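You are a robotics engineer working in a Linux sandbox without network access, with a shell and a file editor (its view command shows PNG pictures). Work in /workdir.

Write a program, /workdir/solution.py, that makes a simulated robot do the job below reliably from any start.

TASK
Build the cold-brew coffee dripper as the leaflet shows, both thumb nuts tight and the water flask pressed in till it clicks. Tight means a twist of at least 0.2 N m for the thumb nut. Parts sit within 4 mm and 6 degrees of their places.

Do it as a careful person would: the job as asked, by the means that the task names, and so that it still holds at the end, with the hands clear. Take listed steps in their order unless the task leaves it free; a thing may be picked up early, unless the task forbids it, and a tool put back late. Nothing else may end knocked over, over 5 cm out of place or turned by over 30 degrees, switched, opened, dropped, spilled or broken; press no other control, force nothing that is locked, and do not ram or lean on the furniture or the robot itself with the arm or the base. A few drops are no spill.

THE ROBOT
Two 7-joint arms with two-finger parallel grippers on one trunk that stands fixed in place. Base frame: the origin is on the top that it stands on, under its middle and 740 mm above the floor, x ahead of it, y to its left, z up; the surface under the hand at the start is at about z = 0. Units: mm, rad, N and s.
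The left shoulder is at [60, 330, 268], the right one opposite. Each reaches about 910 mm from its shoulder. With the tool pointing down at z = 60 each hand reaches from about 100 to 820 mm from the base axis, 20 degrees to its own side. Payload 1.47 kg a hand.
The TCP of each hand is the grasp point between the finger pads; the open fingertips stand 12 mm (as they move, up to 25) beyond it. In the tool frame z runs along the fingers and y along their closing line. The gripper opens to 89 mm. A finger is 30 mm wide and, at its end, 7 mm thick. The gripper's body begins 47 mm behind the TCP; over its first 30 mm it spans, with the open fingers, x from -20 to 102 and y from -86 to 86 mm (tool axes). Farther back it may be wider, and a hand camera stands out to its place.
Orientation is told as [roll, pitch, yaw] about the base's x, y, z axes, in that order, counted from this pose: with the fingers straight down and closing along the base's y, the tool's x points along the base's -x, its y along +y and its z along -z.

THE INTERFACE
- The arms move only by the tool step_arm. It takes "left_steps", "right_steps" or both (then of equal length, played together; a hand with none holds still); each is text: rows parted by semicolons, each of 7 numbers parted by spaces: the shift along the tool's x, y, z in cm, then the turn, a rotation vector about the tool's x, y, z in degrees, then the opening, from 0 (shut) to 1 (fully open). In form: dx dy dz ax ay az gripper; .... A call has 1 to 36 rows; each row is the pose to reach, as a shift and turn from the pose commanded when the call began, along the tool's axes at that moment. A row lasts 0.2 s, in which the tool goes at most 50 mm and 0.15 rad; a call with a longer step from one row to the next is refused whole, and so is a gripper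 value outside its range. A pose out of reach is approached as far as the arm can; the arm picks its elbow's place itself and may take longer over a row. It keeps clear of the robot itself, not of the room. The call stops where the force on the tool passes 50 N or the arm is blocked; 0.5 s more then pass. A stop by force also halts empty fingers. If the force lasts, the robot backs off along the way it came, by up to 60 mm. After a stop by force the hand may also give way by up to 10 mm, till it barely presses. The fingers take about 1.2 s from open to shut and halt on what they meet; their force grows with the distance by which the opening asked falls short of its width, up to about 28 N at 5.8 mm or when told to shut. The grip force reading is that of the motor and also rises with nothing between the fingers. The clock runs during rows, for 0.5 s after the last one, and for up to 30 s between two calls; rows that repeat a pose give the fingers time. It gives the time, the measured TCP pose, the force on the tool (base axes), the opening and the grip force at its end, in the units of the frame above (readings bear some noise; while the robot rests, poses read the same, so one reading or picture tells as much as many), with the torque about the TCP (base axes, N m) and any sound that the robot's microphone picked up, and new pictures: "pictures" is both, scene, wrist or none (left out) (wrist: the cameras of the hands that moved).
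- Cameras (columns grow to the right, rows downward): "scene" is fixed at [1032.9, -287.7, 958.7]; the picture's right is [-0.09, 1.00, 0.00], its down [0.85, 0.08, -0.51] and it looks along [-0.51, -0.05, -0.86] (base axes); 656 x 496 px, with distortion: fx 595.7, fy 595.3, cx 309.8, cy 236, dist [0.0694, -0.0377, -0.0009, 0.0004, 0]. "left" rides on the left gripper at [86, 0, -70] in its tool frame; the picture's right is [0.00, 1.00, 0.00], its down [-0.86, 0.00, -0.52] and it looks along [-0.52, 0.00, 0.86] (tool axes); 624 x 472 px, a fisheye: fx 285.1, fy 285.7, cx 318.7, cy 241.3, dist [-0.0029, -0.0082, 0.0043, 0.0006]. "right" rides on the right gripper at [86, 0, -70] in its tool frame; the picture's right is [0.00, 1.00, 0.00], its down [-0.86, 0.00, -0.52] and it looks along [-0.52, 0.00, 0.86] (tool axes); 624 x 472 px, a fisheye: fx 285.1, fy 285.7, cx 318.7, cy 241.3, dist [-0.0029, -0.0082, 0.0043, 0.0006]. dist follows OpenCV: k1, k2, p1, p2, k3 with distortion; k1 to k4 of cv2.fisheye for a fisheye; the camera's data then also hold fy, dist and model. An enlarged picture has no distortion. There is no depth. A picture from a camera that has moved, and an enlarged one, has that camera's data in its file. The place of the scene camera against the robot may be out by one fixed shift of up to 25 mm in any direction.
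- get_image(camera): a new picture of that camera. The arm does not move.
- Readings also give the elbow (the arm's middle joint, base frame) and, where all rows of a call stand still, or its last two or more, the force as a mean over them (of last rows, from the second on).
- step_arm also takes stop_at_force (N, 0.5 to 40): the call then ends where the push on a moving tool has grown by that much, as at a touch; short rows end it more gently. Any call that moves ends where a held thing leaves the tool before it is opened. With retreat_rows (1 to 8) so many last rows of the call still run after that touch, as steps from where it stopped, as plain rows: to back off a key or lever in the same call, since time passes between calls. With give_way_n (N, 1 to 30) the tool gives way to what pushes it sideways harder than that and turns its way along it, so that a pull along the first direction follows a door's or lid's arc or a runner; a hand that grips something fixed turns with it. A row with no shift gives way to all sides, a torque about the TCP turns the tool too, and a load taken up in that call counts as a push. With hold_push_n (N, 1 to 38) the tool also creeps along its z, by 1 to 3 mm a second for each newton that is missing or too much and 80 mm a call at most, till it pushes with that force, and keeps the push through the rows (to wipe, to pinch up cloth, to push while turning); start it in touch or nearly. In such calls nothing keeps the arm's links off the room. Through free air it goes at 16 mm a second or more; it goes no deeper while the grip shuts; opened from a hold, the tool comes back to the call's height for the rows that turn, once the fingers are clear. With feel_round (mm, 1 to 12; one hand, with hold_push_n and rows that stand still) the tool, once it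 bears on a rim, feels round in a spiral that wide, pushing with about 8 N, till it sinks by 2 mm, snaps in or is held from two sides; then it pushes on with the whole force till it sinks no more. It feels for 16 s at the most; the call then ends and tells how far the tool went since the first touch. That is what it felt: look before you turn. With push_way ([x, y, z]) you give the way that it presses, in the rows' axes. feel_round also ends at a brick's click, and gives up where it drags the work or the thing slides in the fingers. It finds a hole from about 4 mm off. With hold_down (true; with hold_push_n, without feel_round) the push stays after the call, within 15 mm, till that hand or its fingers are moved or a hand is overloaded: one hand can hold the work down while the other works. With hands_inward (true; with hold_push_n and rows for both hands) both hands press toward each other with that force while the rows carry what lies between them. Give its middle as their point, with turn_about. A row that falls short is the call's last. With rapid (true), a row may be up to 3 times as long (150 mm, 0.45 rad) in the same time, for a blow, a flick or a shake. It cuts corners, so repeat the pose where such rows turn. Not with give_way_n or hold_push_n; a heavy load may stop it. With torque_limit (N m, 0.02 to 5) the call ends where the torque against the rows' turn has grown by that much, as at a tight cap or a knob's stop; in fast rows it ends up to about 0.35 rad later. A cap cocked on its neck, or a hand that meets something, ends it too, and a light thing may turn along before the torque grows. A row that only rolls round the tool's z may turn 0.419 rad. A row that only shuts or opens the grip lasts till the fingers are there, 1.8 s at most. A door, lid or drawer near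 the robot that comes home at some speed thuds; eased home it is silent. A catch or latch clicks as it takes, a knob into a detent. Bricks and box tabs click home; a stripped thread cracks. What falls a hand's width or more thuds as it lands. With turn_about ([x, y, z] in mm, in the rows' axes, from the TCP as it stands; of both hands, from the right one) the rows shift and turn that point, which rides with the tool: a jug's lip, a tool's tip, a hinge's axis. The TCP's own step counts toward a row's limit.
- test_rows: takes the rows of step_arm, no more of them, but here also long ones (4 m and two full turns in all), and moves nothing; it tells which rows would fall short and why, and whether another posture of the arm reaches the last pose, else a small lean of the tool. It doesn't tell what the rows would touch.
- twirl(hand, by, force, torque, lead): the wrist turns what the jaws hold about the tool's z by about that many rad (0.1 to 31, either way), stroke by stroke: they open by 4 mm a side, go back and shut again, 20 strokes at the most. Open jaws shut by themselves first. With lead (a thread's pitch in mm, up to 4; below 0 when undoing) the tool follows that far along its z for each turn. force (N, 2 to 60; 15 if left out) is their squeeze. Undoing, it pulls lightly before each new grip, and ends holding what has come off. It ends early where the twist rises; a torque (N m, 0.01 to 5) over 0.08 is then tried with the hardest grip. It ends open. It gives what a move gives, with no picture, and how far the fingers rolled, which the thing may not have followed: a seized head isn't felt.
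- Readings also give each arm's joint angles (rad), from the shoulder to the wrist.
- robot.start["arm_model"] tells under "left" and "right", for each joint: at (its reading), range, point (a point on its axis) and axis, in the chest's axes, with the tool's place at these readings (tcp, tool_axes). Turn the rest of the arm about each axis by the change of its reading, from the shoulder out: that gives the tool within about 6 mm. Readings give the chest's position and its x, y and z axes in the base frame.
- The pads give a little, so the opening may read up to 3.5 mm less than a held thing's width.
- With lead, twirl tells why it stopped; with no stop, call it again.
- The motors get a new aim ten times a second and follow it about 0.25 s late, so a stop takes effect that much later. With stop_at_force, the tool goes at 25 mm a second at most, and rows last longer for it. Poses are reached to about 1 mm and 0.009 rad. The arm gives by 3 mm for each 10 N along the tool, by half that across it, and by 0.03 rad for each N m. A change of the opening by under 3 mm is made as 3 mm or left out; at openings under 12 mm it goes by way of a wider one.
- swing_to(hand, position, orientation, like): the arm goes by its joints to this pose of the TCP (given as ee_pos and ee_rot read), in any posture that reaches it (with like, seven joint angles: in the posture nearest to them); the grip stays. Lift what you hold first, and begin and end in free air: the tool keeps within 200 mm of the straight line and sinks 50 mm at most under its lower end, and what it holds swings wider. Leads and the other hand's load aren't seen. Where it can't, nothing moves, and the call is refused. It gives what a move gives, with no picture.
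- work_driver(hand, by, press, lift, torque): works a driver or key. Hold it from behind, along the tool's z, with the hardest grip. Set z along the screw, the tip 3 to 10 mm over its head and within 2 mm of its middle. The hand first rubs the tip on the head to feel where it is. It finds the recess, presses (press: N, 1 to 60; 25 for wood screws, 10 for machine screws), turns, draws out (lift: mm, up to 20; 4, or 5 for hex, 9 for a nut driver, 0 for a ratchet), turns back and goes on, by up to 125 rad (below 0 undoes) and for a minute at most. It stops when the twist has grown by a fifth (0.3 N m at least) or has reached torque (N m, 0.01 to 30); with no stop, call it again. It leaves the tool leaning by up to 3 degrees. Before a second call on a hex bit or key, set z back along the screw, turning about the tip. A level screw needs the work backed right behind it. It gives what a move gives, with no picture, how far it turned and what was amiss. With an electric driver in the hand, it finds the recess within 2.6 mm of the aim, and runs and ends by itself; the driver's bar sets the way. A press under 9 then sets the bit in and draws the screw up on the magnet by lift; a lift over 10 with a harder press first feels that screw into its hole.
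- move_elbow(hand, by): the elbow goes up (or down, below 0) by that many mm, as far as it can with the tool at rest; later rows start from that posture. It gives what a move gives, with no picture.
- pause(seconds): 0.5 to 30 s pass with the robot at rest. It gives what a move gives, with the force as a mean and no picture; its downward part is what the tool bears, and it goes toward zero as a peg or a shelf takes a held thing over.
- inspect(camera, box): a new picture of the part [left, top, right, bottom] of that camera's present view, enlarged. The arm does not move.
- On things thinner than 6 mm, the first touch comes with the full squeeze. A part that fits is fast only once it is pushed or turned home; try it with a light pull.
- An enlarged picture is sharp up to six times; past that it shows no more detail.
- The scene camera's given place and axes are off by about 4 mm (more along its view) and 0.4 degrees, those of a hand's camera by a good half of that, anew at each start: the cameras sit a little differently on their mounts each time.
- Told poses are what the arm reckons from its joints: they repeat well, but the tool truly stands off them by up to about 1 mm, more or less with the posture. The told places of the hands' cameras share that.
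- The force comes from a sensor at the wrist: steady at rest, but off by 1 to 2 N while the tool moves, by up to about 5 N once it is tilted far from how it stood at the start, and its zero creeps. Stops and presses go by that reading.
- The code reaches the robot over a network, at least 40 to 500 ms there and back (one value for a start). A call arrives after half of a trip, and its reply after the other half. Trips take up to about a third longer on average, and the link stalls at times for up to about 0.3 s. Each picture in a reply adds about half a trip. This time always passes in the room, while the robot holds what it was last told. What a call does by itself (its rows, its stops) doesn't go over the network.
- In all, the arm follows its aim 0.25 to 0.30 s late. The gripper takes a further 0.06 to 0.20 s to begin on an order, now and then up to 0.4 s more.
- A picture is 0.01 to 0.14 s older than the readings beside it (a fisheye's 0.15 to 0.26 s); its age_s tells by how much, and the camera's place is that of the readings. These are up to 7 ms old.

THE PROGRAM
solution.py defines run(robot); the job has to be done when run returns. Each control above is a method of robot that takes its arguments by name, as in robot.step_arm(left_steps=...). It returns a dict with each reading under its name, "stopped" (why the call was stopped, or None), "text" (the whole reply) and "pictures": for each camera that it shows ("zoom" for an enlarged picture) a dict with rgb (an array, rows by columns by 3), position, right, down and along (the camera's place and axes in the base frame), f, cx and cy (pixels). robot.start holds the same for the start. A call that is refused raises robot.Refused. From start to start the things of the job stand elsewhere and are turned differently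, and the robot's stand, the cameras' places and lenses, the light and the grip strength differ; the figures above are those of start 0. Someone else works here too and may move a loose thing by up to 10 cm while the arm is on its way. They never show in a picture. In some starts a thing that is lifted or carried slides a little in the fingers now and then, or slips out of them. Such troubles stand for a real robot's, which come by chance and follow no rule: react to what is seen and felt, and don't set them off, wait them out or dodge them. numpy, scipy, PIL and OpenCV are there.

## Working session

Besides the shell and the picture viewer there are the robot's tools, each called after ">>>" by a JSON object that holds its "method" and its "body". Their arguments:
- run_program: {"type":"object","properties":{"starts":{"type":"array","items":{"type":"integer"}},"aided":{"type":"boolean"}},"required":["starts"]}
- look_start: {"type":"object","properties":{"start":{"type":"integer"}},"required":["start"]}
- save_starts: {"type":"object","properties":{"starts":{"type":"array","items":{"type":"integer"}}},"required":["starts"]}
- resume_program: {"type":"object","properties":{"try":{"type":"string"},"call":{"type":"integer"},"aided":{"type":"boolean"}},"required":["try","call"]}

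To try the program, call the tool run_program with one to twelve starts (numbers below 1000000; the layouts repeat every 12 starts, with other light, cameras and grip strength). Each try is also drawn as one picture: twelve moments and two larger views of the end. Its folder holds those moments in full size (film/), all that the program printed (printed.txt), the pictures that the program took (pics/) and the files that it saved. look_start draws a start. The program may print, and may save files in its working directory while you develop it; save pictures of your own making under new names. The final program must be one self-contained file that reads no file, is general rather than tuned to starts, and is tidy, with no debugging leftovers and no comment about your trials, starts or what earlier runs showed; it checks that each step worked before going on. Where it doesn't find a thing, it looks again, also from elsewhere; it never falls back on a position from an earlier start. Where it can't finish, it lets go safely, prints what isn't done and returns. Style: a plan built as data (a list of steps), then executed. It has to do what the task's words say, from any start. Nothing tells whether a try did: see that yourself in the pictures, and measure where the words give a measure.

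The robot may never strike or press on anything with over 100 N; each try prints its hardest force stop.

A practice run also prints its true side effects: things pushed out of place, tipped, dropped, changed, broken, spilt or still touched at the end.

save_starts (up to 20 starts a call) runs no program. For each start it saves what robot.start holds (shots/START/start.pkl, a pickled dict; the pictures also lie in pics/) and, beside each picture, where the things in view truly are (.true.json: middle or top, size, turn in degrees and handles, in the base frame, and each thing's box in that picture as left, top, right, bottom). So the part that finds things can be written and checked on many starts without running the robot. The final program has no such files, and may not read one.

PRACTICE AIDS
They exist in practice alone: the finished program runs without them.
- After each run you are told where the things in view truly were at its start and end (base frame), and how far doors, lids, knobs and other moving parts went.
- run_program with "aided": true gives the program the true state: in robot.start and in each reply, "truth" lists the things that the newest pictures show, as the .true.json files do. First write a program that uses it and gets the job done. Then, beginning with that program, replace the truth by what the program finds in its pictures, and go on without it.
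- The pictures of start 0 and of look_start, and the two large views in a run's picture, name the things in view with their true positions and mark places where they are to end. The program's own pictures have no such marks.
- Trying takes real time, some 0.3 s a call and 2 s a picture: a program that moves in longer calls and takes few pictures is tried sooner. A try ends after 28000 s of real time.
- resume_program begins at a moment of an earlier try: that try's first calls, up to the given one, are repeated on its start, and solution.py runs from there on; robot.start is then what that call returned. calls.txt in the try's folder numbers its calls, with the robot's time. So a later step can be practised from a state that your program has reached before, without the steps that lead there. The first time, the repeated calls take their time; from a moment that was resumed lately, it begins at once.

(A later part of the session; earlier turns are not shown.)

```bash
cd /workdir; cat src/33_finding.py src/40_arm.py
```

```text
# ---------------------------------------------------------------- finding things

USUAL_GREY = np.array([0.155, -0.02, 4.45])     # warmth, redness and brightness of the parts board
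COLOURS = {                                     # their ranges against the board's, and how softly these end
    "grey": [((-0.09, 0.09), (-0.08, 0.08), (-0.8, 0.5))],
    "paper": [((-0.08, 0.16), (-0.08, 0.1), (0.1, 2))],
    "beech": [((0.32, 0.62), (-0.07, 0.06), (-0.7, 2))],
    "walnut": [((0.26, 0.9), (0.075, 1), (-3, 0))],
    "brass": [((0.56, 9), (-9, 0.02), (-3, 2)), ((0.05, 9), (-9, -0.03), (0.55, 2))],
    "green": [((-0.12, 0.42), (-0.3, -0.04), (-0.6, 0.3))],
    "blue": [((-9, -0.09), (-1, 0.03), (-1, 0.4)), ((-9, 0.1), (-0.06, -0.015), (-0.8, -0.25))],
    "coffee": [((0.03, 0.4), (0.03, 0.4), (-1.5, -0.5))],
    "steel": [((-0.15, 0.1), (-0.05, 0.08), (0, 2))],
}
COLOUR_SOFTNESS = (0.02, 0.012, 0.05)


def tones(view, sigma):
    """Warmth, redness and brightness of each pixel."""
    logs = np.log(np.maximum(np.exp(view.smooth(sigma)) - 16, 1))
    return logs @ np.float32([[0.55, 0.83, 1 / 3], [0.28, -1.38, 1 / 3], [-0.83, 0.55, 1 / 3]])


@functools.lru_cache(maxsize=64)
def colour_map(view, colour):
    """How well each pixel has a colour, from 0 to 1."""
    tone = tones(view, 0.8 if view.model else 1.4) - np.float32(view.grey)
    likeness = np.max([np.prod([np.clip(0.5 + np.minimum(tone[..., k] - low, high - tone[..., k]) / (2 * soft), 0, 1)
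                                for k, ((low, high), soft) in enumerate(zip(box, COLOUR_SOFTNESS))], 0)
                       for box in COLOURS[colour]], 0)
    if colour == "steel":
        scale = view.focal[0] / np.linalg.norm(view.eye - [*view.eye[:2] / 2, 0])
        around = cv2.medianBlur(np.clip(tone[..., 2] * 100 + 128, 0, 255).astype(np.uint8), int(25 * scale) * 2 + 1)
        likeness *= np.clip((tone[..., 2] * 100 + 128 - around - 5) / 6, 0, 1)
        likeness = cv2.morphologyEx(likeness, cv2.MORPH_CLOSE, np.ones((int(4 * scale) + 1,) * 2))
    return likeness.astype(np.float32)


def sharpness(view, points):
    """How much a view tells about places: it falls with the size of a pixel there."""
    return 1 / (0.8 + np.linalg.norm(points - view.eye, axis=-1) / view.focal[0]) ** 2


class Poll:
    """A grid of places over the table, and where they show in the views."""

    def __init__(self, views, area, reach, known, step=7.0):
        self.step = step
        lines = [np.arange(-half, half + 1, step) for half in reach]
        self.places = to_world(area, np.stack(np.meshgrid(*lines, [10.0, 25, 42], indexing="ij"), -1))
        self.ballots = []
        for view in views:
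            seen = view.shows(self.places.reshape(-1, 3), as_blinds(known)).reshape(self.places.shape[:-1])
            self.ballots.append((view, view.project(self.places[seen]), seen, sharpness(view, self.places[seen])))

    def spots(self, kind, known, count):
        """The places with most of a kind's colour that no known body accounts for."""
        votes, voters = np.zeros((2, *self.places.shape[:-1]))
        for view, pixels, seen, weights in self.ballots:
            votes[seen] += weights * view.sample(colour_map(view, kind.colour), pixels)
            voters[seen] += weights
        votes = (votes / (voters + 0.15)) ** 2
        size = np.sort(kind.shape.box[1] - kind.shape.box[0])[1] / self.step
        taken = gaps(self.places, [body for body in known if body.kind.colour != "grey"], 9) < 7
        near, far = (ndimage.gaussian_filter(votes * ~taken, (size * s, size * s, 0)) for s in (0.3, 1.0))
        votes = near - 0.8 * far
        peaks = votes == ndimage.maximum_filter(votes, (int(size) + 3, int(size) + 3, 5))
        order = np.argsort(-votes[peaks])[:count]
        return [place for place, vote in zip(self.places[peaks][order], votes[peaks][order])
                if vote > 0.12 * votes.max()]


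class Patch:
    """The edges, sorted by direction, and the colour that a view shows on a plane that faces it."""

    def __init__(self, view, kind, middle, cell, known):
        along = unit(middle - view.eye)
        self.camera = frame(view.eye, turn_onto(Z, along))
        self.zoom = np.linalg.norm(middle - view.eye) / cell
        self.half = int(kind.shape.reach * 1.25 / cell) + 16
        steps = np.arange(-self.half, self.half + 1) * cell
        plane = middle + steps[:, None, None] * self.camera[:3, 1] + steps[:, None] * self.camera[:3, 0]
        pixels = view.project(plane)
        density = view.focal[0] / self.zoom
        tone = view.sample(view.smooth(max(0.7, round(density) / 2)), pixels)
        front = (view.eye + (plane - view.eye) * (1 - min(kind.shape.reach, 40) / cell / self.zoom)).reshape(-1, 3)
        seen = view.shows(front, as_blinds(known)).reshape(plane.shape[:-1])
        down, right = np.gradient(tone, axis=(0, 1))
        slopes = np.array([np.linalg.norm(right * np.cos(a) + down * np.sin(a), axis=2)
                           for a in np.arange(8) * np.pi / 8])
        least = 1.2 * EDGE_SLOPE * min(density, 1.3)
        edges = slopes ** 2 / (slopes ** 2 + least ** 2) * (slopes / (slopes.max(0) + 1e-6)) ** 4
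        edges = ndimage.gaussian_filter(edges, (0, 0.7, 0.7))
        self.edges = ((edges - 0.8 * ndimage.gaussian_filter(edges, (0, 4, 4))) * seen).ravel()
        self.colour = np.where(seen, view.sample(colour_map(view, kind.colour), pixels), 0.4).ravel()
        self.weight = sharpness(view, middle) * seen[self.half // 2:-self.half // 2, self.half // 2:-self.half // 2].mean()

    def cells(self, points):
        p = to_local(self.camera, points)
        return p[:, :2] / np.maximum(p[:, 2:], 1) * self.zoom

    def index(self, cells, limit):
        cells = np.clip(np.round(cells), -limit, limit).astype(int)
        return cells[:, 1] * (2 * self.half + 1) + cells[:, 0]

    def scores(self, kind, pose, shifts):
        """How well a part at pose, moved by each of the shifts, matches."""
        eye = unit(to_local(pose, self.camera[:3, 3]) - kind.shape.centroid)
        bearing = np.arctan2(eye[1], eye[0])
        if not kind.folds:
            pose, bearing = pose @ frame(axes=spin(2, bearing)), 0
        grain = 0.2 if kind.folds else 0.07
        points, tangents, skin = sketch(kind, round(bearing / grain) * grain, round(np.arcsin(eye[2]) / grain) * grain)
        middle = to_world(pose, kind.shape.centroid)
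        moves = self.index(self.cells(middle + shifts), 14)[:, None] + len(self.colour) // 2
        cells = self.cells(to_world(pose, points))
        run = self.cells(to_world(pose, points + tangents)) - cells
        bins = np.round(np.arctan2(run[:, 0], -run[:, 1]) / np.pi * 8).astype(int) % 8
        edges = self.edges[moves + self.index(cells, self.half - 14) + bins * len(self.colour)].mean(1)
        colour = self.colour[moves + self.index(self.cells(to_world(pose, skin)), self.half - 14)].mean(1)
        return self.weight * (edges + 0.3 * colour)


@functools.cache
def sketch(kind, bearing, rise):
    """A few of a kind's edges as seen from one direction, and a few points within it."""
    shape = kind.shape
    points, tangents = shape.edges(shape.centroid + heading(bearing, rise) * (250 + 3 * shape.reach), shape.reach / 20)
    some = np.linspace(0, len(points) - 1, 100).astype(int)
    skin = shape.skin(shape.reach / 8)
    skin = skin[np.random.default_rng(0).integers(len(skin), size=50)]
    return points[some], tangents[some], skin + 0.1 * (shape.centroid - skin)


@functools.cache
def attitudes(kind):
    """The ways in which a thing may be turned where it lies."""
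    if not kind.folds:
        k = np.arange(300)
        return np.array([turn_onto(Z, heading(a, b)) for a, b in zip(k * 2.39996, np.arcsin(1 - k / 149.5))])
    pitches = np.radians([90, 78, 102, 66, 114] if kind is POST else [0])
    yaws = np.radians(np.arange(0, 180 if kind.folds == 2 else 360, 4))
    return np.array([spin(2, yaw) @ spin(1, pitch) for yaw in yaws for pitch in pitches])


def best_views(views, middle, known, count):
    """The sharpest views of a place that see it from unlike sides."""
    views = [view for view in views if view.shows(middle[None] + [0, 0, 15], as_blinds(known))[0]]
    merits = np.array([sharpness(view, middle) for view in views])
    chosen = []
    while len(chosen) < min(count, len(views)):
        chosen.append(views[np.argmax(merits)])
        merits *= [min(1, angle_between(view.eye - middle, chosen[-1].eye - middle) / 0.7) for view in views]
    return chosen


def guesses(kind, views, middle, known, count):
    """The unlike poses near a place at which a kind matches the views best."""
    step, turns = max(2.5, kind.shape.reach / 25), attitudes(kind)
    steps = np.arange(-4, 5) * step
    shifts = np.array(list(itertools.product(steps, steps, steps[1:-1] if kind.grip else [0])))
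    for _ in range(5):
        patches = [Patch(view, kind, middle, step / 2, known) for view in views]
        poses = [frame(middle - axes @ kind.shape.centroid, axes) for axes in turns]
        scores = np.array([sum(patch.scores(kind, pose, shifts) for patch in patches) for pose in poses])
        shift = shifts[np.argmax(scores.max(0))]
        if np.abs(shift).max() < 3.5 * step:
            break
        middle = middle + shift
    merits, found = scores.max(1), []
    for _ in range(count):
        best = np.argmax(merits)
        found.append((merits[best] / (sum(patch.weight for patch in patches) + 0.1),
                      shifted(poses[best], shifts[np.argmax(scores[best])])))
        axis = 0 if kind.folds in (1, 2) else 2
        merits[angle_between(turns[:, :, axis], turns[best, :, axis]) < 0.45] = -np.inf
    return found


def colour_share(kind, pose, views, known):
    """How much of a part has its colour in the views."""
    skin = to_world(pose, sketch(kind, 0, 0)[2])
    samples = [view.sample(colour_map(view, kind.colour), view.project(skin[view.shows(skin, as_blinds(known))]))
               for view in views]
    return np.concatenate([[0], *samples]).mean()


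def recognise(kind, views, middle, known):
    """The merit and the pose of the best match of a kind near a place."""
    standing = [body for body in known if body.kind not in (BOARD, TABLE)]
    if not kind.grip:
        middle = np.array([*middle[:2], kind.shape.centroid[2] + BOARD_TOP * (kind is PLINTH)])
    views = best_views(views, middle, standing, 4)
    results = [(0.0, None, 0, 0)]
    for match, pose in guesses(kind, views, middle, standing, 1 if kind.folds else 4) if views else ():
        size = max(1, kind.shape.reach / 60)
        belief = Belief(pose, (10, 10, 10 if kind.grip else 1), (0.2 if kind.grip else 0.003,) * 2 + (0.2,),
                        frame(kind.shape.middle))
        agreement = fit(kind.shape, belief, views, as_blinds(standing), (4 * size, 2.5 * size, 1.5 * size, 1.5))
        rest = gaps(to_world(belief.pose, kind.shape.skin(kind.shape.reach / 8)), known).min() if kind.grip else 0
        results.append((agreement + 0.4 * colour_share(kind, belief.pose, views, standing) + match
                        - 0.04 * max(0, abs(rest) - 2), belief.pose, match, agreement))
    return max(results, key=lambda result: result[0])


# ---------------------------------------------------------------- the arms and hands as models

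SIDES = ("right", "left")
SHOULDER = {"left": np.array([60.0, 330, 268]), "right": np.array([60.0, -330, 268])}
JOINT_SIGN = {"left": np.array([-1.0, 1, -1, 1, -1, 1, -1]), "right": np.ones(7)}
JOINT_LOW = np.array([-3.054, -2.024, -3.054, -0.052, -3.054, -1.658, -3.054])
JOINT_HIGH = np.array([3.054, 2.059, 3.054, 3.159, 3.054, 3.106, 3.054])
JOINT_LEVERS = np.array([500.0, 500, 300, 400, 200, 250, 110])     # mm that the hand goes for each rad
RAISE = np.array([0, -1.0, 0, 0, 0, -0.4, 0])                       # turns of the joints that raise the hand
GAZE = np.radians(18)                                               # lean of the tool from a line of sight
UPPER_ARM, FOREARM, WRIST = np.array([52.5, 0, 293]), np.array([-77.5, 0, 342.5]), np.array([-76, 0, 246.9])
POINTING_DOWN = np.diag([-1.0, 1, -1])
FULL_GAP = 88.9
PAD_LENGTH, PAD_HALF_WIDTH = 42.0, 15.0


def links(side, joints):
    """Axes of the seven links, and the places of the elbow, the wrist and the TCP."""
    joints = np.asarray(joints) * JOINT_SIGN[side]
    axes = [spin(2, joints[..., 0])]
    for k in range(1, 7):
        axes.append(axes[-1] @ spin(2 - k % 2, joints[..., k]))
    elbow = SHOULDER[side] + axes[2] @ UPPER_ARM
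    wrist = elbow + axes[3] @ FOREARM
    return axes, elbow, wrist, wrist + axes[5] @ WRIST


def tool_pose(side, joints):
    axes, _, _, tcp = links(side, joints)
    pose = np.zeros(tcp.shape[:-1] + (4, 4))
    pose[..., :3, :3], pose[..., :3, 3], pose[..., 3, 3] = axes[6] * [-1, -1, 1], tcp, 1
    return pose


def joint_room(joints):
    return np.minimum(joints - JOINT_LOW, JOINT_HIGH - joints)


def postures(side, pose):
    """Joint angles that reach a tool pose, in closed form for each angle of the last joint."""
    q7 = np.linspace(-2.9, 2.9, 146)
    wrist_axes = pose[:3, :3] @ spin(2, -q7 - np.pi)
    line = pose[:3, 3] - wrist_axes @ WRIST - SHOULDER[side]
    reach = np.linalg.norm(line, axis=1)
    upper, fore = np.linalg.norm(UPPER_ARM), np.linalg.norm(FOREARM)
    found = []
    with np.errstate(invalid="ignore"):
        q4 = (np.arccos((reach ** 2 - upper ** 2 - fore ** 2) / (2 * upper * fore))
              + angle_between(UPPER_ARM, FOREARM))
        in_forearm = unit(spin(1, -q4) @ UPPER_ARM + FOREARM)
        in_wrist = np.einsum("nji,nj->ni", wrist_axes, unit(line))
        for bend in (1, -1):
            q6 = wrap(bend * np.arccos(in_forearm[:, 2] / np.hypot(in_wrist[:, 0], in_wrist[:, 2]))
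                      - np.arctan2(in_wrist[:, 0], in_wrist[:, 2]))
            unbent = np.einsum("nij,nj->ni", spin(1, q6), in_wrist)
            q5 = wrap(np.arctan2(0, in_forearm[:, 0]) - np.arctan2(unbent[:, 1], unbent[:, 0]))
            m = wrist_axes @ spin(1, -q6) @ spin(2, -q5) @ spin(1, -q4)
            for s in (1, -1):
                found.append(np.stack([np.arctan2(s * m[:, 1, 2], s * m[:, 0, 2]), s * np.arccos(m[:, 2, 2]),
                                       np.arctan2(s * m[:, 2, 1], -s * m[:, 2, 0]), q4, q5, q6, q7], 1))
    found = np.concatenate(found) * JOINT_SIGN[side]
    return found[np.all(joint_room(found) > 0.1, 1)]


def strain(side, joints):
    """How awkward a posture is: a low elbow, twisted links, joints near their ends, a straight elbow or wrist."""
    elbow = links(side, joints)[1]
    return ((np.maximum(0, 520 - elbow[..., 2]) / 110) ** 2 + 0.25 * joints[..., 2] ** 2
            + 0.2 * np.abs(joints[..., 4]) + 8 * np.sum(np.maximum(0, 0.45 - joint_room(joints)) ** 2, -1)
            + 8 * np.maximum(0, 0.85 - joints[..., 3]) ** 2 + 5 * np.maximum(0, 0.4 - np.abs(joints[..., 5])) ** 2)


def follow(side, joints, poses):
    """The joint angles with which an arm follows tool poses, or None where it can't."""
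    path = []
    for pose in poses:
        before = joints
        for _ in range(8):
            axes, elbow, wrist, tcp = links(side, joints)
            miss = np.concatenate([(pose[:3, 3] - tcp) / 300, turn_vector(pose[:3, :3] @ (axes[6] * [-1, -1, 1]).T)])
            if np.linalg.norm(miss) < 1e-3:
                break
            hinges = np.array([axes[k][:, 2 - k % 2] for k in range(7)]) * JOINT_SIGN[side][:, None]
            levers = tcp - np.array([SHOULDER[side]] * 3 + [elbow, wrist, wrist, tcp])
            jacobian = np.hstack([np.cross(hinges, levers) / 300, hinges])
            joints = joints + jacobian @ np.linalg.solve(jacobian.T @ jacobian + 1e-4 * np.eye(6), miss)
        else:
            return None
        if joint_room(joints).min() < 0.05 or np.abs(joints - before).max() > 0.5:
            return None
        path.append(joints)


def straight(start, end, spacing=15.0):
    """Tool poses along the straight way from start to end, without the first."""
    distance, angle = apart(start, end)
    count = max(1, int(np.ceil(max(distance / spacing, angle / 0.12))))
    return [blend(start, end, (k + 1) / count) for k in range(count)]


def arm_balls(side, joints):
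    """Middles of balls that fill an arm, from the shoulder to the flange; their radii are BALL_RADII."""
    axes, elbow, wrist, tcp = links(side, joints)
    shoulder = SHOULDER[side]
    balls = [shoulder + axes[1] @ np.array(p, float) for p in ((0, 80, 0), (0, 80, 55), (0, 80, 110), (0, 20, 130))]
    balls += [shoulder + axes[2] @ np.array(p, float) for p in ((0, 0, 190), (25, 0, 245), (52, 0, 293))]
    balls += [elbow + axes[3] @ np.array([-77.5 * min(1, z / 80), 0, z]) for z in np.linspace(45, 342.5, 7)]
    balls += [(wrist + tcp) / 2 - axes[6][..., 2] * 115] + [tcp - axes[6][..., 2] * z for z in (245, 205, 170)]
    return np.stack(balls, -2)


BALL_RADII = np.array([47.0] * 4 + [45] * 3 + [44] * 7 + [42] * 4)
BALL_BULGES = np.array([10.0] * 4 + [30, 55, 60] + [60, 55, 35, 30, 40, 50, 50] + [15, 8, 5, 8])
FOREARM_BALLS, WRIST_BALLS = 7, 12
HAND_BALLS = np.array([[0, 22, -115], [0, -22, -115], [0, 50, -60], [0, -50, -60], [0, 0, -20], [92, 0, -82],
                       [-40, 0, -98]], float)
HAND_BALL_RADII = np.array([36.0, 36, 28, 28, 30, 26, 24])


def fingertip(gap):
    """How far the fingertips stand beyond the TCP; they swing on links of 55 mm."""
    return np.sqrt(55 ** 2 - ((gap - 18) / 2) ** 2) - 30


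class Hand:
    """The gripper at one opening, in the tool frame."""

    def __init__(self, gap):
        half, tip = gap / 2, fingertip(gap)
        knee_y = np.interp(gap, [0, 27, 58, 89], [52, 64, 74, 86])
        knee_z = np.interp(gap, [0, 27, 58, 89], [-38, -45, -53, -62])
        root = tip - PAD_LENGTH

        def pair(*pieces):
            return [Taper(*[(z, -x, x, *sorted((s * y0, s * y1))) for z, x, y0, y1 in piece])
                    for piece in pieces for s in (1, -1)]

        fingers = pair([(tip, 15, half, half + 7), (tip - 11, 15, half, half + 7)],
                       [(tip - 11, 15.5, half, half + 13), (root, 15.5, half, half + 13)])
        linkage = pair([(root, 14, half + 3, half + 16), (-72, 14, 14, 26)],
                       [(root + 3, 9, half + 8, half + 18), (knee_z, 9, knee_y - 24, knee_y)],
                       [(knee_z, 7, knee_y - 24, knee_y + 2), (-88, 7, 40, max(52, knee_y - 18))])
        housing = Taper((-46, -23, 23, -52, 52), (-150, -38, 38, -46, 46))
        extras = [Taper((-78, -58, -25, -18, 18), (-117, -58, -25, -18, 18)),
                  Taper((-62, 75, 104, -18, 18), (-100, 80, 112, -18, 18)),
                  Taper((-85, 72, 90, -8, 8), (-125, 30, 48, -8, 8))]
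        self.shape = Shape(*fingers, *linkage, housing)
        self.fine = Shape(*fingers).skin(5.2)
        self.coarse = Shape(*linkage, housing, *extras).skin(13)
        self.points = np.vstack([self.fine, self.coarse])
        self.radii = np.concatenate([np.zeros(len(self.fine)), np.full(len(self.coarse), 4.0)])


@functools.cache
def hand_at(gap):
    return Hand(gap)


def hand(gap):
    return hand_at(round(min(max(gap, 0), FULL_GAP)))
```

```bash
cd /workdir; cat src/50_planning.py src/60_rig.py
```

```text
# ---------------------------------------------------------------- planning of motions

ROOMY = 20.0        # clearance (mm) at which a hand may swing
SNUG = 1.5          # least clearance of a hand on a straight way
ROBOT = [Body(MAST, frame()), *(Body(STAND, frame(SHOULDER[side] * [1, 1, 0])) for side in SIDES)]


def hand_gaps(poses, gap, bodies):
    """Clearance of the hand at each tool pose."""
    model = hand(gap)
    return np.min(gaps(carried(poses, model.points), bodies) - model.radii, -1)


def load_gaps(poses, kind, grip, bodies):
    """Clearance of a held part at each tool pose."""
    return gaps(carried(np.asarray(poses) @ grip, kind.shape.skin(9)), bodies).min(-1)


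def ball_gaps(middles, radii, others, other_radii):
    distances = np.linalg.norm(middles[..., :, None, :] - others[..., None, :, :], axis=-1)
    return np.min(distances - radii[:, None] - other_radii, (-1, -2))


def whole_arm(side, joints):
    """Middles and radii of balls that fill an arm with its hand."""
    balls = np.concatenate([arm_balls(side, joints), carried(tool_pose(side, joints), HAND_BALLS)], -2)
    return balls, np.concatenate([BALL_RADII, HAND_BALL_RADII])


@dataclass
class Visit:
    """How a hand comes to a part at rest and leaves it: empty along its own axis, laden upwards."""
    side: str
    pose: np.ndarray            # the tool at the part
    grip: np.ndarray            # the part in the tool frame
    opening: float
    back: np.ndarray            # the tool at the end of the empty way
    lift: np.ndarray            # the tool at the end of the laden way
    back_joints: np.ndarray
    lift_joints: np.ndarray
    cost: float


@dataclass
class Seat:
    """Where a part is to rest, and how far above that it enters what guides it."""
    pose: np.ndarray
    entry: float = 0.0
    cost: float = 0.0


@functools.cache
def grips(kind):
    """Ways to hold a part, as (cost, lean, pose of the tool in the part's frame), the best first."""
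    low, high, width = kind.grip
    heights = np.arange(low + 0.25, high, 0.5)
    found = []
    for lean, height, depth, aside in itertools.product(np.radians(kind.leans), spaced(low, high, 30)[1:] - 6,
                                                        (2, 6, 11, 18, 28), (0, 7, 12)):
        if aside and abs(np.sin(2 * lean)) < 0.5:
            continue
        axes = spin(1, lean) @ POINTING_DOWN
        contact = [-aside * np.sign(np.sin(2 * lean)), 0, fingertip(width) - depth]
        tool = frame(Z * height - axes @ contact, axes)
        x, _, z = to_local(tool, heights[:, None] * Z).T - np.array([[0], [0], [fingertip(width)]])
        pressed = heights[(np.abs(x) < PAD_HALF_WIDTH - 1) & (z < -1) & (z > 2 - PAD_LENGTH)]
        if len(pressed) * 0.5 < min(8, high - low - 3):
            continue
        fold = tool if kind.folds != 2 else frame(axes=spin(2, 0.5)) @ tool
        if kind.shape.distance(to_world(fold, hand(width).coarse)).min() < 7:
            continue
        cost = (1.6 * max(0, 1 - len(pressed) * 0.5 / min(30, high - low)) + 0.02 * abs(pressed.mean() - height)
                + 0.5 * lean ** 2 + 0.6 * (lean > 0) + 0.02 * aside + 0.004 * (high - height))
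        found.append((cost, lean, tool))
    return sorted(found, key=lambda grip: grip[0])


def turns_about_axis(kind, free):
    """Turns of a hand about a part's axis; free says whether the pads may take another spot of the part."""
    if kind.folds == 2 and free:
        angles = np.radians([side + skew for side in (0, 180) for skew in (0, -20, 20, -30, 30, -38, 38)])
    else:
        angles = np.linspace(0, 2 * np.pi, kind.folds or 24, endpoint=False)
    return np.array([frame(axes=spin(2, angle)) for angle in angles])


class Planner:
    """Finds ways for the arms among the bodies of the room."""

    def __init__(self, bodies, arms):
        self.bodies, self.arms = bodies, arms
        self.random = np.random.default_rng(0)
        self.barred = []        # (side, tool pose) that the robot would not go to

    def obstacles(self, *ignored):
        held = [arm.held for arm in self.arms.values()]
        return [body for body in self.bodies + ROBOT if body not in ignored and body not in held]

    def arm_gaps(self, side, joints):
        """Clearance of an arm's links from the room, from the other arm and from itself."""
        balls, radii = whole_arm(side, joints)
        idle = self.arms[SIDES[side == SIDES[0]]]
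        things = [body for body in self.obstacles() if body not in ROBOT]
        count = len(BALL_RADII)
        return np.min([
            np.min(gaps(balls[..., :count, :], things, 135) - BALL_RADII - BALL_BULGES, -1),
            np.min(gaps(balls[..., FOREARM_BALLS:count, :], ROBOT, 75) - BALL_RADII[FOREARM_BALLS:], -1) - 8,
            ball_gaps(balls, radii, *whole_arm(idle.side, idle.joints)) - 45,
            ball_gaps(balls[..., WRIST_BALLS:, :], radii[WRIST_BALLS:],
                      balls[..., :FOREARM_BALLS, :], radii[:FOREARM_BALLS]) - 8,
            ball_gaps(balls[..., count:, :], radii[count:],
                      balls[..., FOREARM_BALLS:WRIST_BALLS, :], radii[FOREARM_BALLS:WRIST_BALLS])], 0)

    def good_postures(self, side, pose, count=3):
        """A few unlike postures that reach a pose with the links clear, as (cost, joints)."""
        if any(side == other and np.all(np.array(apart(pose, barred)) < (25, 0.2)) for other, barred in self.barred):
            return []
        options = postures(side, pose)
        costs = strain(side, options)
        options, costs = options[costs < 9], costs[costs < 9]
        if not len(options):
            return []
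        room = self.arm_gaps(side, options)
        costs = np.where(room > 0, 0.4 * costs + 0.03 * np.maximum(0, 25 - room), np.inf)
        chosen = []
        while len(chosen) < count and np.isfinite(costs.min()):
            best = np.argmin(costs)
            chosen.append((costs[best], options[best]))
            costs[np.abs(options - options[best]).max(1) < 0.5] = np.inf
        return chosen

    def visit(self, side, body, seat, tool, budget):
        """The visit of a hand, at tool in the part's frame, to a part in its seat; None if there is none in budget."""
        kind, pose, grip = body.kind, seat.pose @ tool, inverse(tool)
        width, others = kind.grip[2], self.obstacles(body)
        shut = hand_gaps(pose, width, others)
        if shut < SNUG:
            return None
        openings = np.minimum(width + np.array([26, 16, 9]), FULL_GAP)
        room = np.array([hand_gaps(pose, opening, others) for opening in openings])
        costs = tightness(np.minimum(room, shut)) + [0, 0.1, 0.4]
        opening, cost = openings[np.argmin(costs)], costs.min() + seat.cost
        options = self.good_postures(side, pose) if cost < budget else []
        if not options or cost + options[0][0] > budget:
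            return None

        backs = np.array([shifted(pose, -pose[:3, 2] * way) for way in np.arange(10, 181, 10)])
        room = hand_gaps(backs, opening, others)
        own = hand_gaps(backs, opening, [Body(kind, seat.pose)])
        backs = way_out(backs, np.minimum(room, own + 1), np.minimum(room, own), 5)
        if backs is None:
            return None
        for slant in (0, 1):
            rises = np.arange(10, seat.entry + 141, 10)
            lifts = np.array([shifted(pose, Z * rise - slant * max(0, rise - seat.entry - 20) * pose[:3, 2])
                              for rise in rises])
            room, load = hand_gaps(lifts, width, others), load_gaps(lifts, kind, grip, others)
            guided = rises < seat.entry + 8
            lifts = way_out(lifts, np.where(guided, room, np.minimum(room, load + 2)), np.minimum(room, load),
                            int(seat.entry + 45) // 10)
            if lifts is None:
                continue
            for effort, joints in options:
                ways = [follow(side, joints, [*way[2::3], way[-1]]) for way in (backs, lifts)]
                if cost + effort < budget and all(way is not None and self.arm_gaps(side, way).min() > 0
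                                                  and joint_room(way).min() > 0.12 for way in ways):
                    return Visit(side, pose, grip, opening, backs[-1], lifts[-1], ways[0][-1], ways[1][-1],
                                 cost + effort + 0.3 * slant)
        return None

    def best_visit(self, side, body, seats, tools, budget=np.inf):
        """The best visit among several seats of a part and poses of the tool on it."""
        width, others = body.kind.grip[2], self.obstacles(body)
        pairs = list(itertools.product(seats, tools))
        poses = np.array([seat.pose @ tool for seat, tool in pairs])
        above = np.flatnonzero(carried(poses, hand(width).shape.solids[0].box)[..., 2].min(1) > 0)
        above = above[poses[above, 2, 2] < 0.3]
        if not len(above):
            return None
        floor = tightness(hand_gaps(poses[above], width, others)) + [pairs[k][0].cost for k in above]
        best = None
        for least, k in sorted(zip(floor, above)):
            if least >= budget:
                break
            visit = self.visit(side, body, *pairs[k], budget)
            if visit:
                best, budget = visit, visit.cost - 0.1
        return best

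    def placing(self, side, body, seats, grip, budget=np.inf):
        """The best way to set a part down that is held with this grip."""
        return self.best_visit(side, body, seats, turns_about_axis(body.kind, False) @ inverse(grip), budget)

    def transfer(self, body, seats, most_lean=np.pi, budget=9.0):
        """The best way to take a part up so that it can be set in one of the seats."""
        best = None
        for cost, lean, tool in grips(body.kind):
            for side in SIDES:
                spent = cost + self.arms[side].reluctance
                if abs(lean) > most_lean or spent >= budget:
                    continue
                tools = turns_about_axis(body.kind, True) @ tool
                for choice in tools[:, None] if body.kind.folds == 2 else [tools]:
                    pick = self.best_visit(side, body, [Seat(body.pose)], choice, budget - spent)
                    place = pick and self.placing(side, body, seats, pick.grip, budget - spent - pick.cost)
                    if place:
                        best, budget = pick, spent + pick.cost + place.cost - 0.1
        return best

    def swing_gaps(self, arm, joints):
        """Clearance of an arm, its hand and its load in each posture."""
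        poses, others = tool_pose(arm.side, joints), self.obstacles()
        model = hand(arm.gap)
        room = gaps(carried(poses, model.points[::3]), others).min(-1) - 4
        if arm.held:
            room = np.minimum(room, load_gaps(poses, arm.held.kind, arm.grip, others))
        return np.minimum(room, self.arm_gaps(arm.side, joints) + ROOMY - 2)

    def can_swing(self, arm, start, end):
        """Whether the way is clear when all joints turn evenly from start to end."""
        path = np.linspace(start, end, int(np.abs(end - start) @ JOINT_LEVERS / 22) + 3)
        places = tool_pose(arm.side, path)[:, :3, 3]
        if (np.linalg.norm(places - np.linspace(places[0], places[-1], len(path)), axis=1).max() > 170
                or places[:, 2].min() < places[[0, -1], 2].min() - 35):
            return False
        room = self.swing_gaps(arm, path)
        eased = 2.5 * np.arange(len(path))
        return np.all(room > np.min([room[0] + eased - 3, room[-1] + eased[::-1] - 3, 0 * eased + ROOMY - 3], 0))

    def route(self, arm, goal, refused=()):
        """Postures through which the arm can swing to the goal, or None."""
        nodes = [arm.joints, goal]
        blocked = set()
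        for spread in (0, 0.25, 0.5, 0.8):
            shares = np.tile([0, 1, 0.5], 12 if spread else 3)[:, None]
            extra = arm.joints + shares * (goal - arm.joints) + self.random.normal(0, spread, (len(shares), 7))
            extra += np.repeat(np.resize([0.18, 0.4, 0.7], len(shares) // 3), 3)[:, None] * RAISE
            extra = extra[(joint_room(extra).min(1) > 0.2) & (strain(arm.side, extra) < 9)]
            if len(extra):
                nodes += list(extra[self.swing_gaps(arm, extra) > ROOMY])
            lengths = np.abs(np.array(nodes)[:, None] - nodes) @ JOINT_LEVERS + 150
            for a, b in refused:
                lengths[np.ix_(*(np.abs(np.array(nodes) - q).max(1) < 0.1 for q in (a, b)))] = np.inf
            free = set()
            for _ in range(40):
                for pair in blocked:
                    lengths[pair] = np.inf
                before = csgraph.dijkstra(lengths, indices=0, return_predecessors=True)[1]
                if before[1] < 0:
                    break
                path = [1]
                while path[0]:
                    path.insert(0, before[path[0]])
                for pair in zip(path, path[1:]):
                    if pair not in free and not self.can_swing(arm, nodes[pair[0]], nodes[pair[1]]):
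                        blocked.add(pair)
                        break
                    free.add(pair)
                else:
                    return [nodes[k] for k in path[1:]]
        return None

    def vantage(self, arm, point, distance, rise, bearing, ignored=()):
        """The posture from which the hand's camera sees a point as nearly as it can from the wished direction."""
        options = []
        for farther, steeper, aside, roll in itertools.product((0, 50, 110), (0, 0.25, -0.25),
                                                               np.radians(range(-180, 180, 30)), (0, -0.8, 0.8)):
            toward = heading(bearing + aside, min(rise + steeper, 1.5))
            options.append((farther / 110 + 2.5 * angle_between(toward, heading(bearing, rise)) + 0.5 * abs(roll),
                            point + (distance + farther) * toward,
                            spin(2, bearing + aside + np.pi) @ spin(1, min(rise + steeper, 1.5) - np.pi / 2)
                            @ spin(2, roll) @ spin(1, GAZE) @ POINTING_DOWN))
        best, budget = None, np.inf
        for cost, eye, axes in sorted(options, key=lambda option: option[0]):
            if cost > budget:
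                break
            pose = frame(eye - axes @ arm.mount[:3, 3], axes)
            if (hand_gaps(pose, arm.gap, self.obstacles()) < ROOMY + 3
                    or gaps(np.linspace(eye, point, 40)[:-3], self.obstacles(*ignored)).min() < 0):
                continue
            for effort, joints in self.good_postures(arm.side, pose):
                total = cost + effort + np.abs(joints - arm.joints) @ JOINT_LEVERS / 3000
                if total < budget:
                    best, budget = joints, total
        return best


def tightness(room):
    return np.where(room < SNUG, np.inf, 0.02 * np.maximum(0, 15 - room) + 0.25 * np.maximum(0, 4.5 - room))


def way_out(poses, passing, ending, least):
    """The first poses of a straight way: at least so many, none too tight, and up to one that has room to swing."""
    blocked = np.flatnonzero(passing < SNUG)
    ending = np.minimum(ending, ROOMY)[:blocked[0] if len(blocked) else None]
    if len(ending) <= least or ending[least:].max() < 9:
        return None
    return poses[:least + np.argmax(ending[least:]) + 1]


# ---------------------------------------------------------------- the robot


class Setback(Exception):
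    """Something did not go as planned."""


class Arm:
    """The readings of one arm, and what its hand holds."""

    def __init__(self, side, start):
        self.side, self.reluctance = side, 0.9 * SIDES.index(side)
        self.held = self.grip = None        # a body, and its pose in the tool frame
        self.note(start)
        self.opening = self.gap
        self.mount = inverse(self.pose) @ told_pose(start["pictures"][side])

    def note(self, reply):
        position, angles, self.joints, self.gap, self.force, self.torque = (
            np.array(reply[f"{self.side}_{name}"], float)[()]
            for name in ("ee_pos", "ee_rot", "joint angles", "finger_gap", "contact_force", "torque"))
        self.pose = frame(position, Rotation.from_euler("xyz", angles).as_matrix() @ POINTING_DOWN)
        if self.held:
            self.held.pose = self.pose @ self.grip

    def rows(self, poses):
        lines = []
        for pose in poses:
            change = inverse(self.pose) @ pose
            row = [*change[:3, 3] / 10, *np.degrees(turn_vector(change[:3, :3])), min(1, self.opening / FULL_GAP)]
            lines.append(" ".join(f"{value:.4f}" for value in row))
        return {f"{self.side}_steps": "; ".join(lines)}


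class Rig:
    """The robot's controls and cameras."""

    def __init__(self, robot, bodies):
        self.robot, self.lenses = robot, robot.start["pictures"]
        self.arms = {side: Arm(side, robot.start) for side in SIDES}
        self.planner = Planner(bodies, self.arms)
        self.corrections = {camera: np.eye(4) for camera in self.lenses}
        self.greys = dict.fromkeys(self.lenses, USUAL_GREY)
        self.settled = True

    def call(self, control, **arguments):
        reply = getattr(self.robot, control)(**arguments)
        for arm in self.arms.values():
            arm.note(reply)
        self.settled = control == "pause"
        return reply

    def settle(self):
        if not self.settled:
            self.call("pause", seconds=0.5)

    def step(self, arm, poses, **options):
        """Takes the tool through poses; gives the last reply."""
        for first in range(0, len(poses), 36):
            reply = self.call("step_arm", **arm.rows(poses[first:first + 36]), **options)
            if reply["stopped"]:
                break
        return reply

    def glide(self, arm, pose, pace=20.0, **options):
        """Moves the tool straight to a pose, by pace mm a row; raises a setback if it doesn't get there."""
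        reply = self.step(arm, straight(arm.pose, pose, pace), **options)
        if reply["stopped"] or apart(arm.pose, pose)[0] > 6:
            raise Setback(f"the {arm.side} hand was held up ({reply['stopped']})")

    def open(self, arm, gap):
        arm.opening = gap
        return self.step(arm, [arm.pose])

    def swing(self, arm, goal):
        """Takes an arm to a posture, round what is in the way."""
        refused = []
        while len(refused) < 6:
            route = self.planner.route(arm, goal, refused)
            for joints in route or ():
                pose = tool_pose(arm.side, joints)
                angles = Rotation.from_matrix(pose[:3, :3] @ POINTING_DOWN).as_euler("xyz")
                try:
                    reply = self.call("swing_to", hand=arm.side, position=pose[:3, 3].tolist(),
                                      orientation=angles.tolist(), like=joints.tolist())
                except self.robot.Refused:
                    refused.append((arm.joints, joints))
                    break
                if reply["stopped"]:
                    raise Setback(f"the {arm.side} arm was stopped ({reply['stopped']})")
            else:
                if route:
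                    return
                break
        self.planner.barred.append((arm.side, tool_pose(arm.side, goal)))
        raise Setback(f"the {arm.side} arm finds no way")

    def view(self, camera, picture):
        blinds = [(body.shape, body.pose, 3.0) for body in ROBOT]
        for arm in self.arms.values():
            if arm.side == camera:
                blinds.append((hand(arm.gap).shape, arm.pose, 1.2))
            else:
                blinds.append((Shape(Balls(*whole_arm(arm.side, arm.joints))), np.eye(4), 15.0))
        return View(picture, told_pose(picture) @ self.corrections[camera], blinds, self.greys[camera])

    def picture(self, camera):
        self.settle()
        return self.view(camera, self.robot.get_image(camera=camera)["pictures"][camera])

    def prospect(self, camera):
        """A view without a new picture, to tell where things would show in one."""
        lens = self.lenses[camera]
        view = self.view(camera, lens)
        if camera in self.arms:
            view.camera = self.arms[camera].pose @ self.arms[camera].mount @ self.corrections[camera]
        return view

    def close_up(self, camera, points):
        """An enlarged picture of some points; None if the camera doesn't face them."""
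        self.settle()
        view = self.prospect(camera)
        pixels = view.project(points)
        pixels = pixels[view.contains(pixels, 0)]
        if not len(pixels):
            return None
        size = np.array(view.rgb.shape[1::-1])
        half = np.minimum(np.maximum(np.ptp(pixels, axis=0) / 2 + 6, 40), (size - 2) / 2)
        if half.max() > 215:
            return self.picture(camera)
        middle = np.clip((pixels.min(0) + pixels.max(0)) / 2, half, size - 1 - half)
        box = np.concatenate([middle - half, middle + half]).round().astype(int).tolist()
        return self.view(camera, self.robot.inspect(camera=camera, box=box)["pictures"]["zoom"])
```

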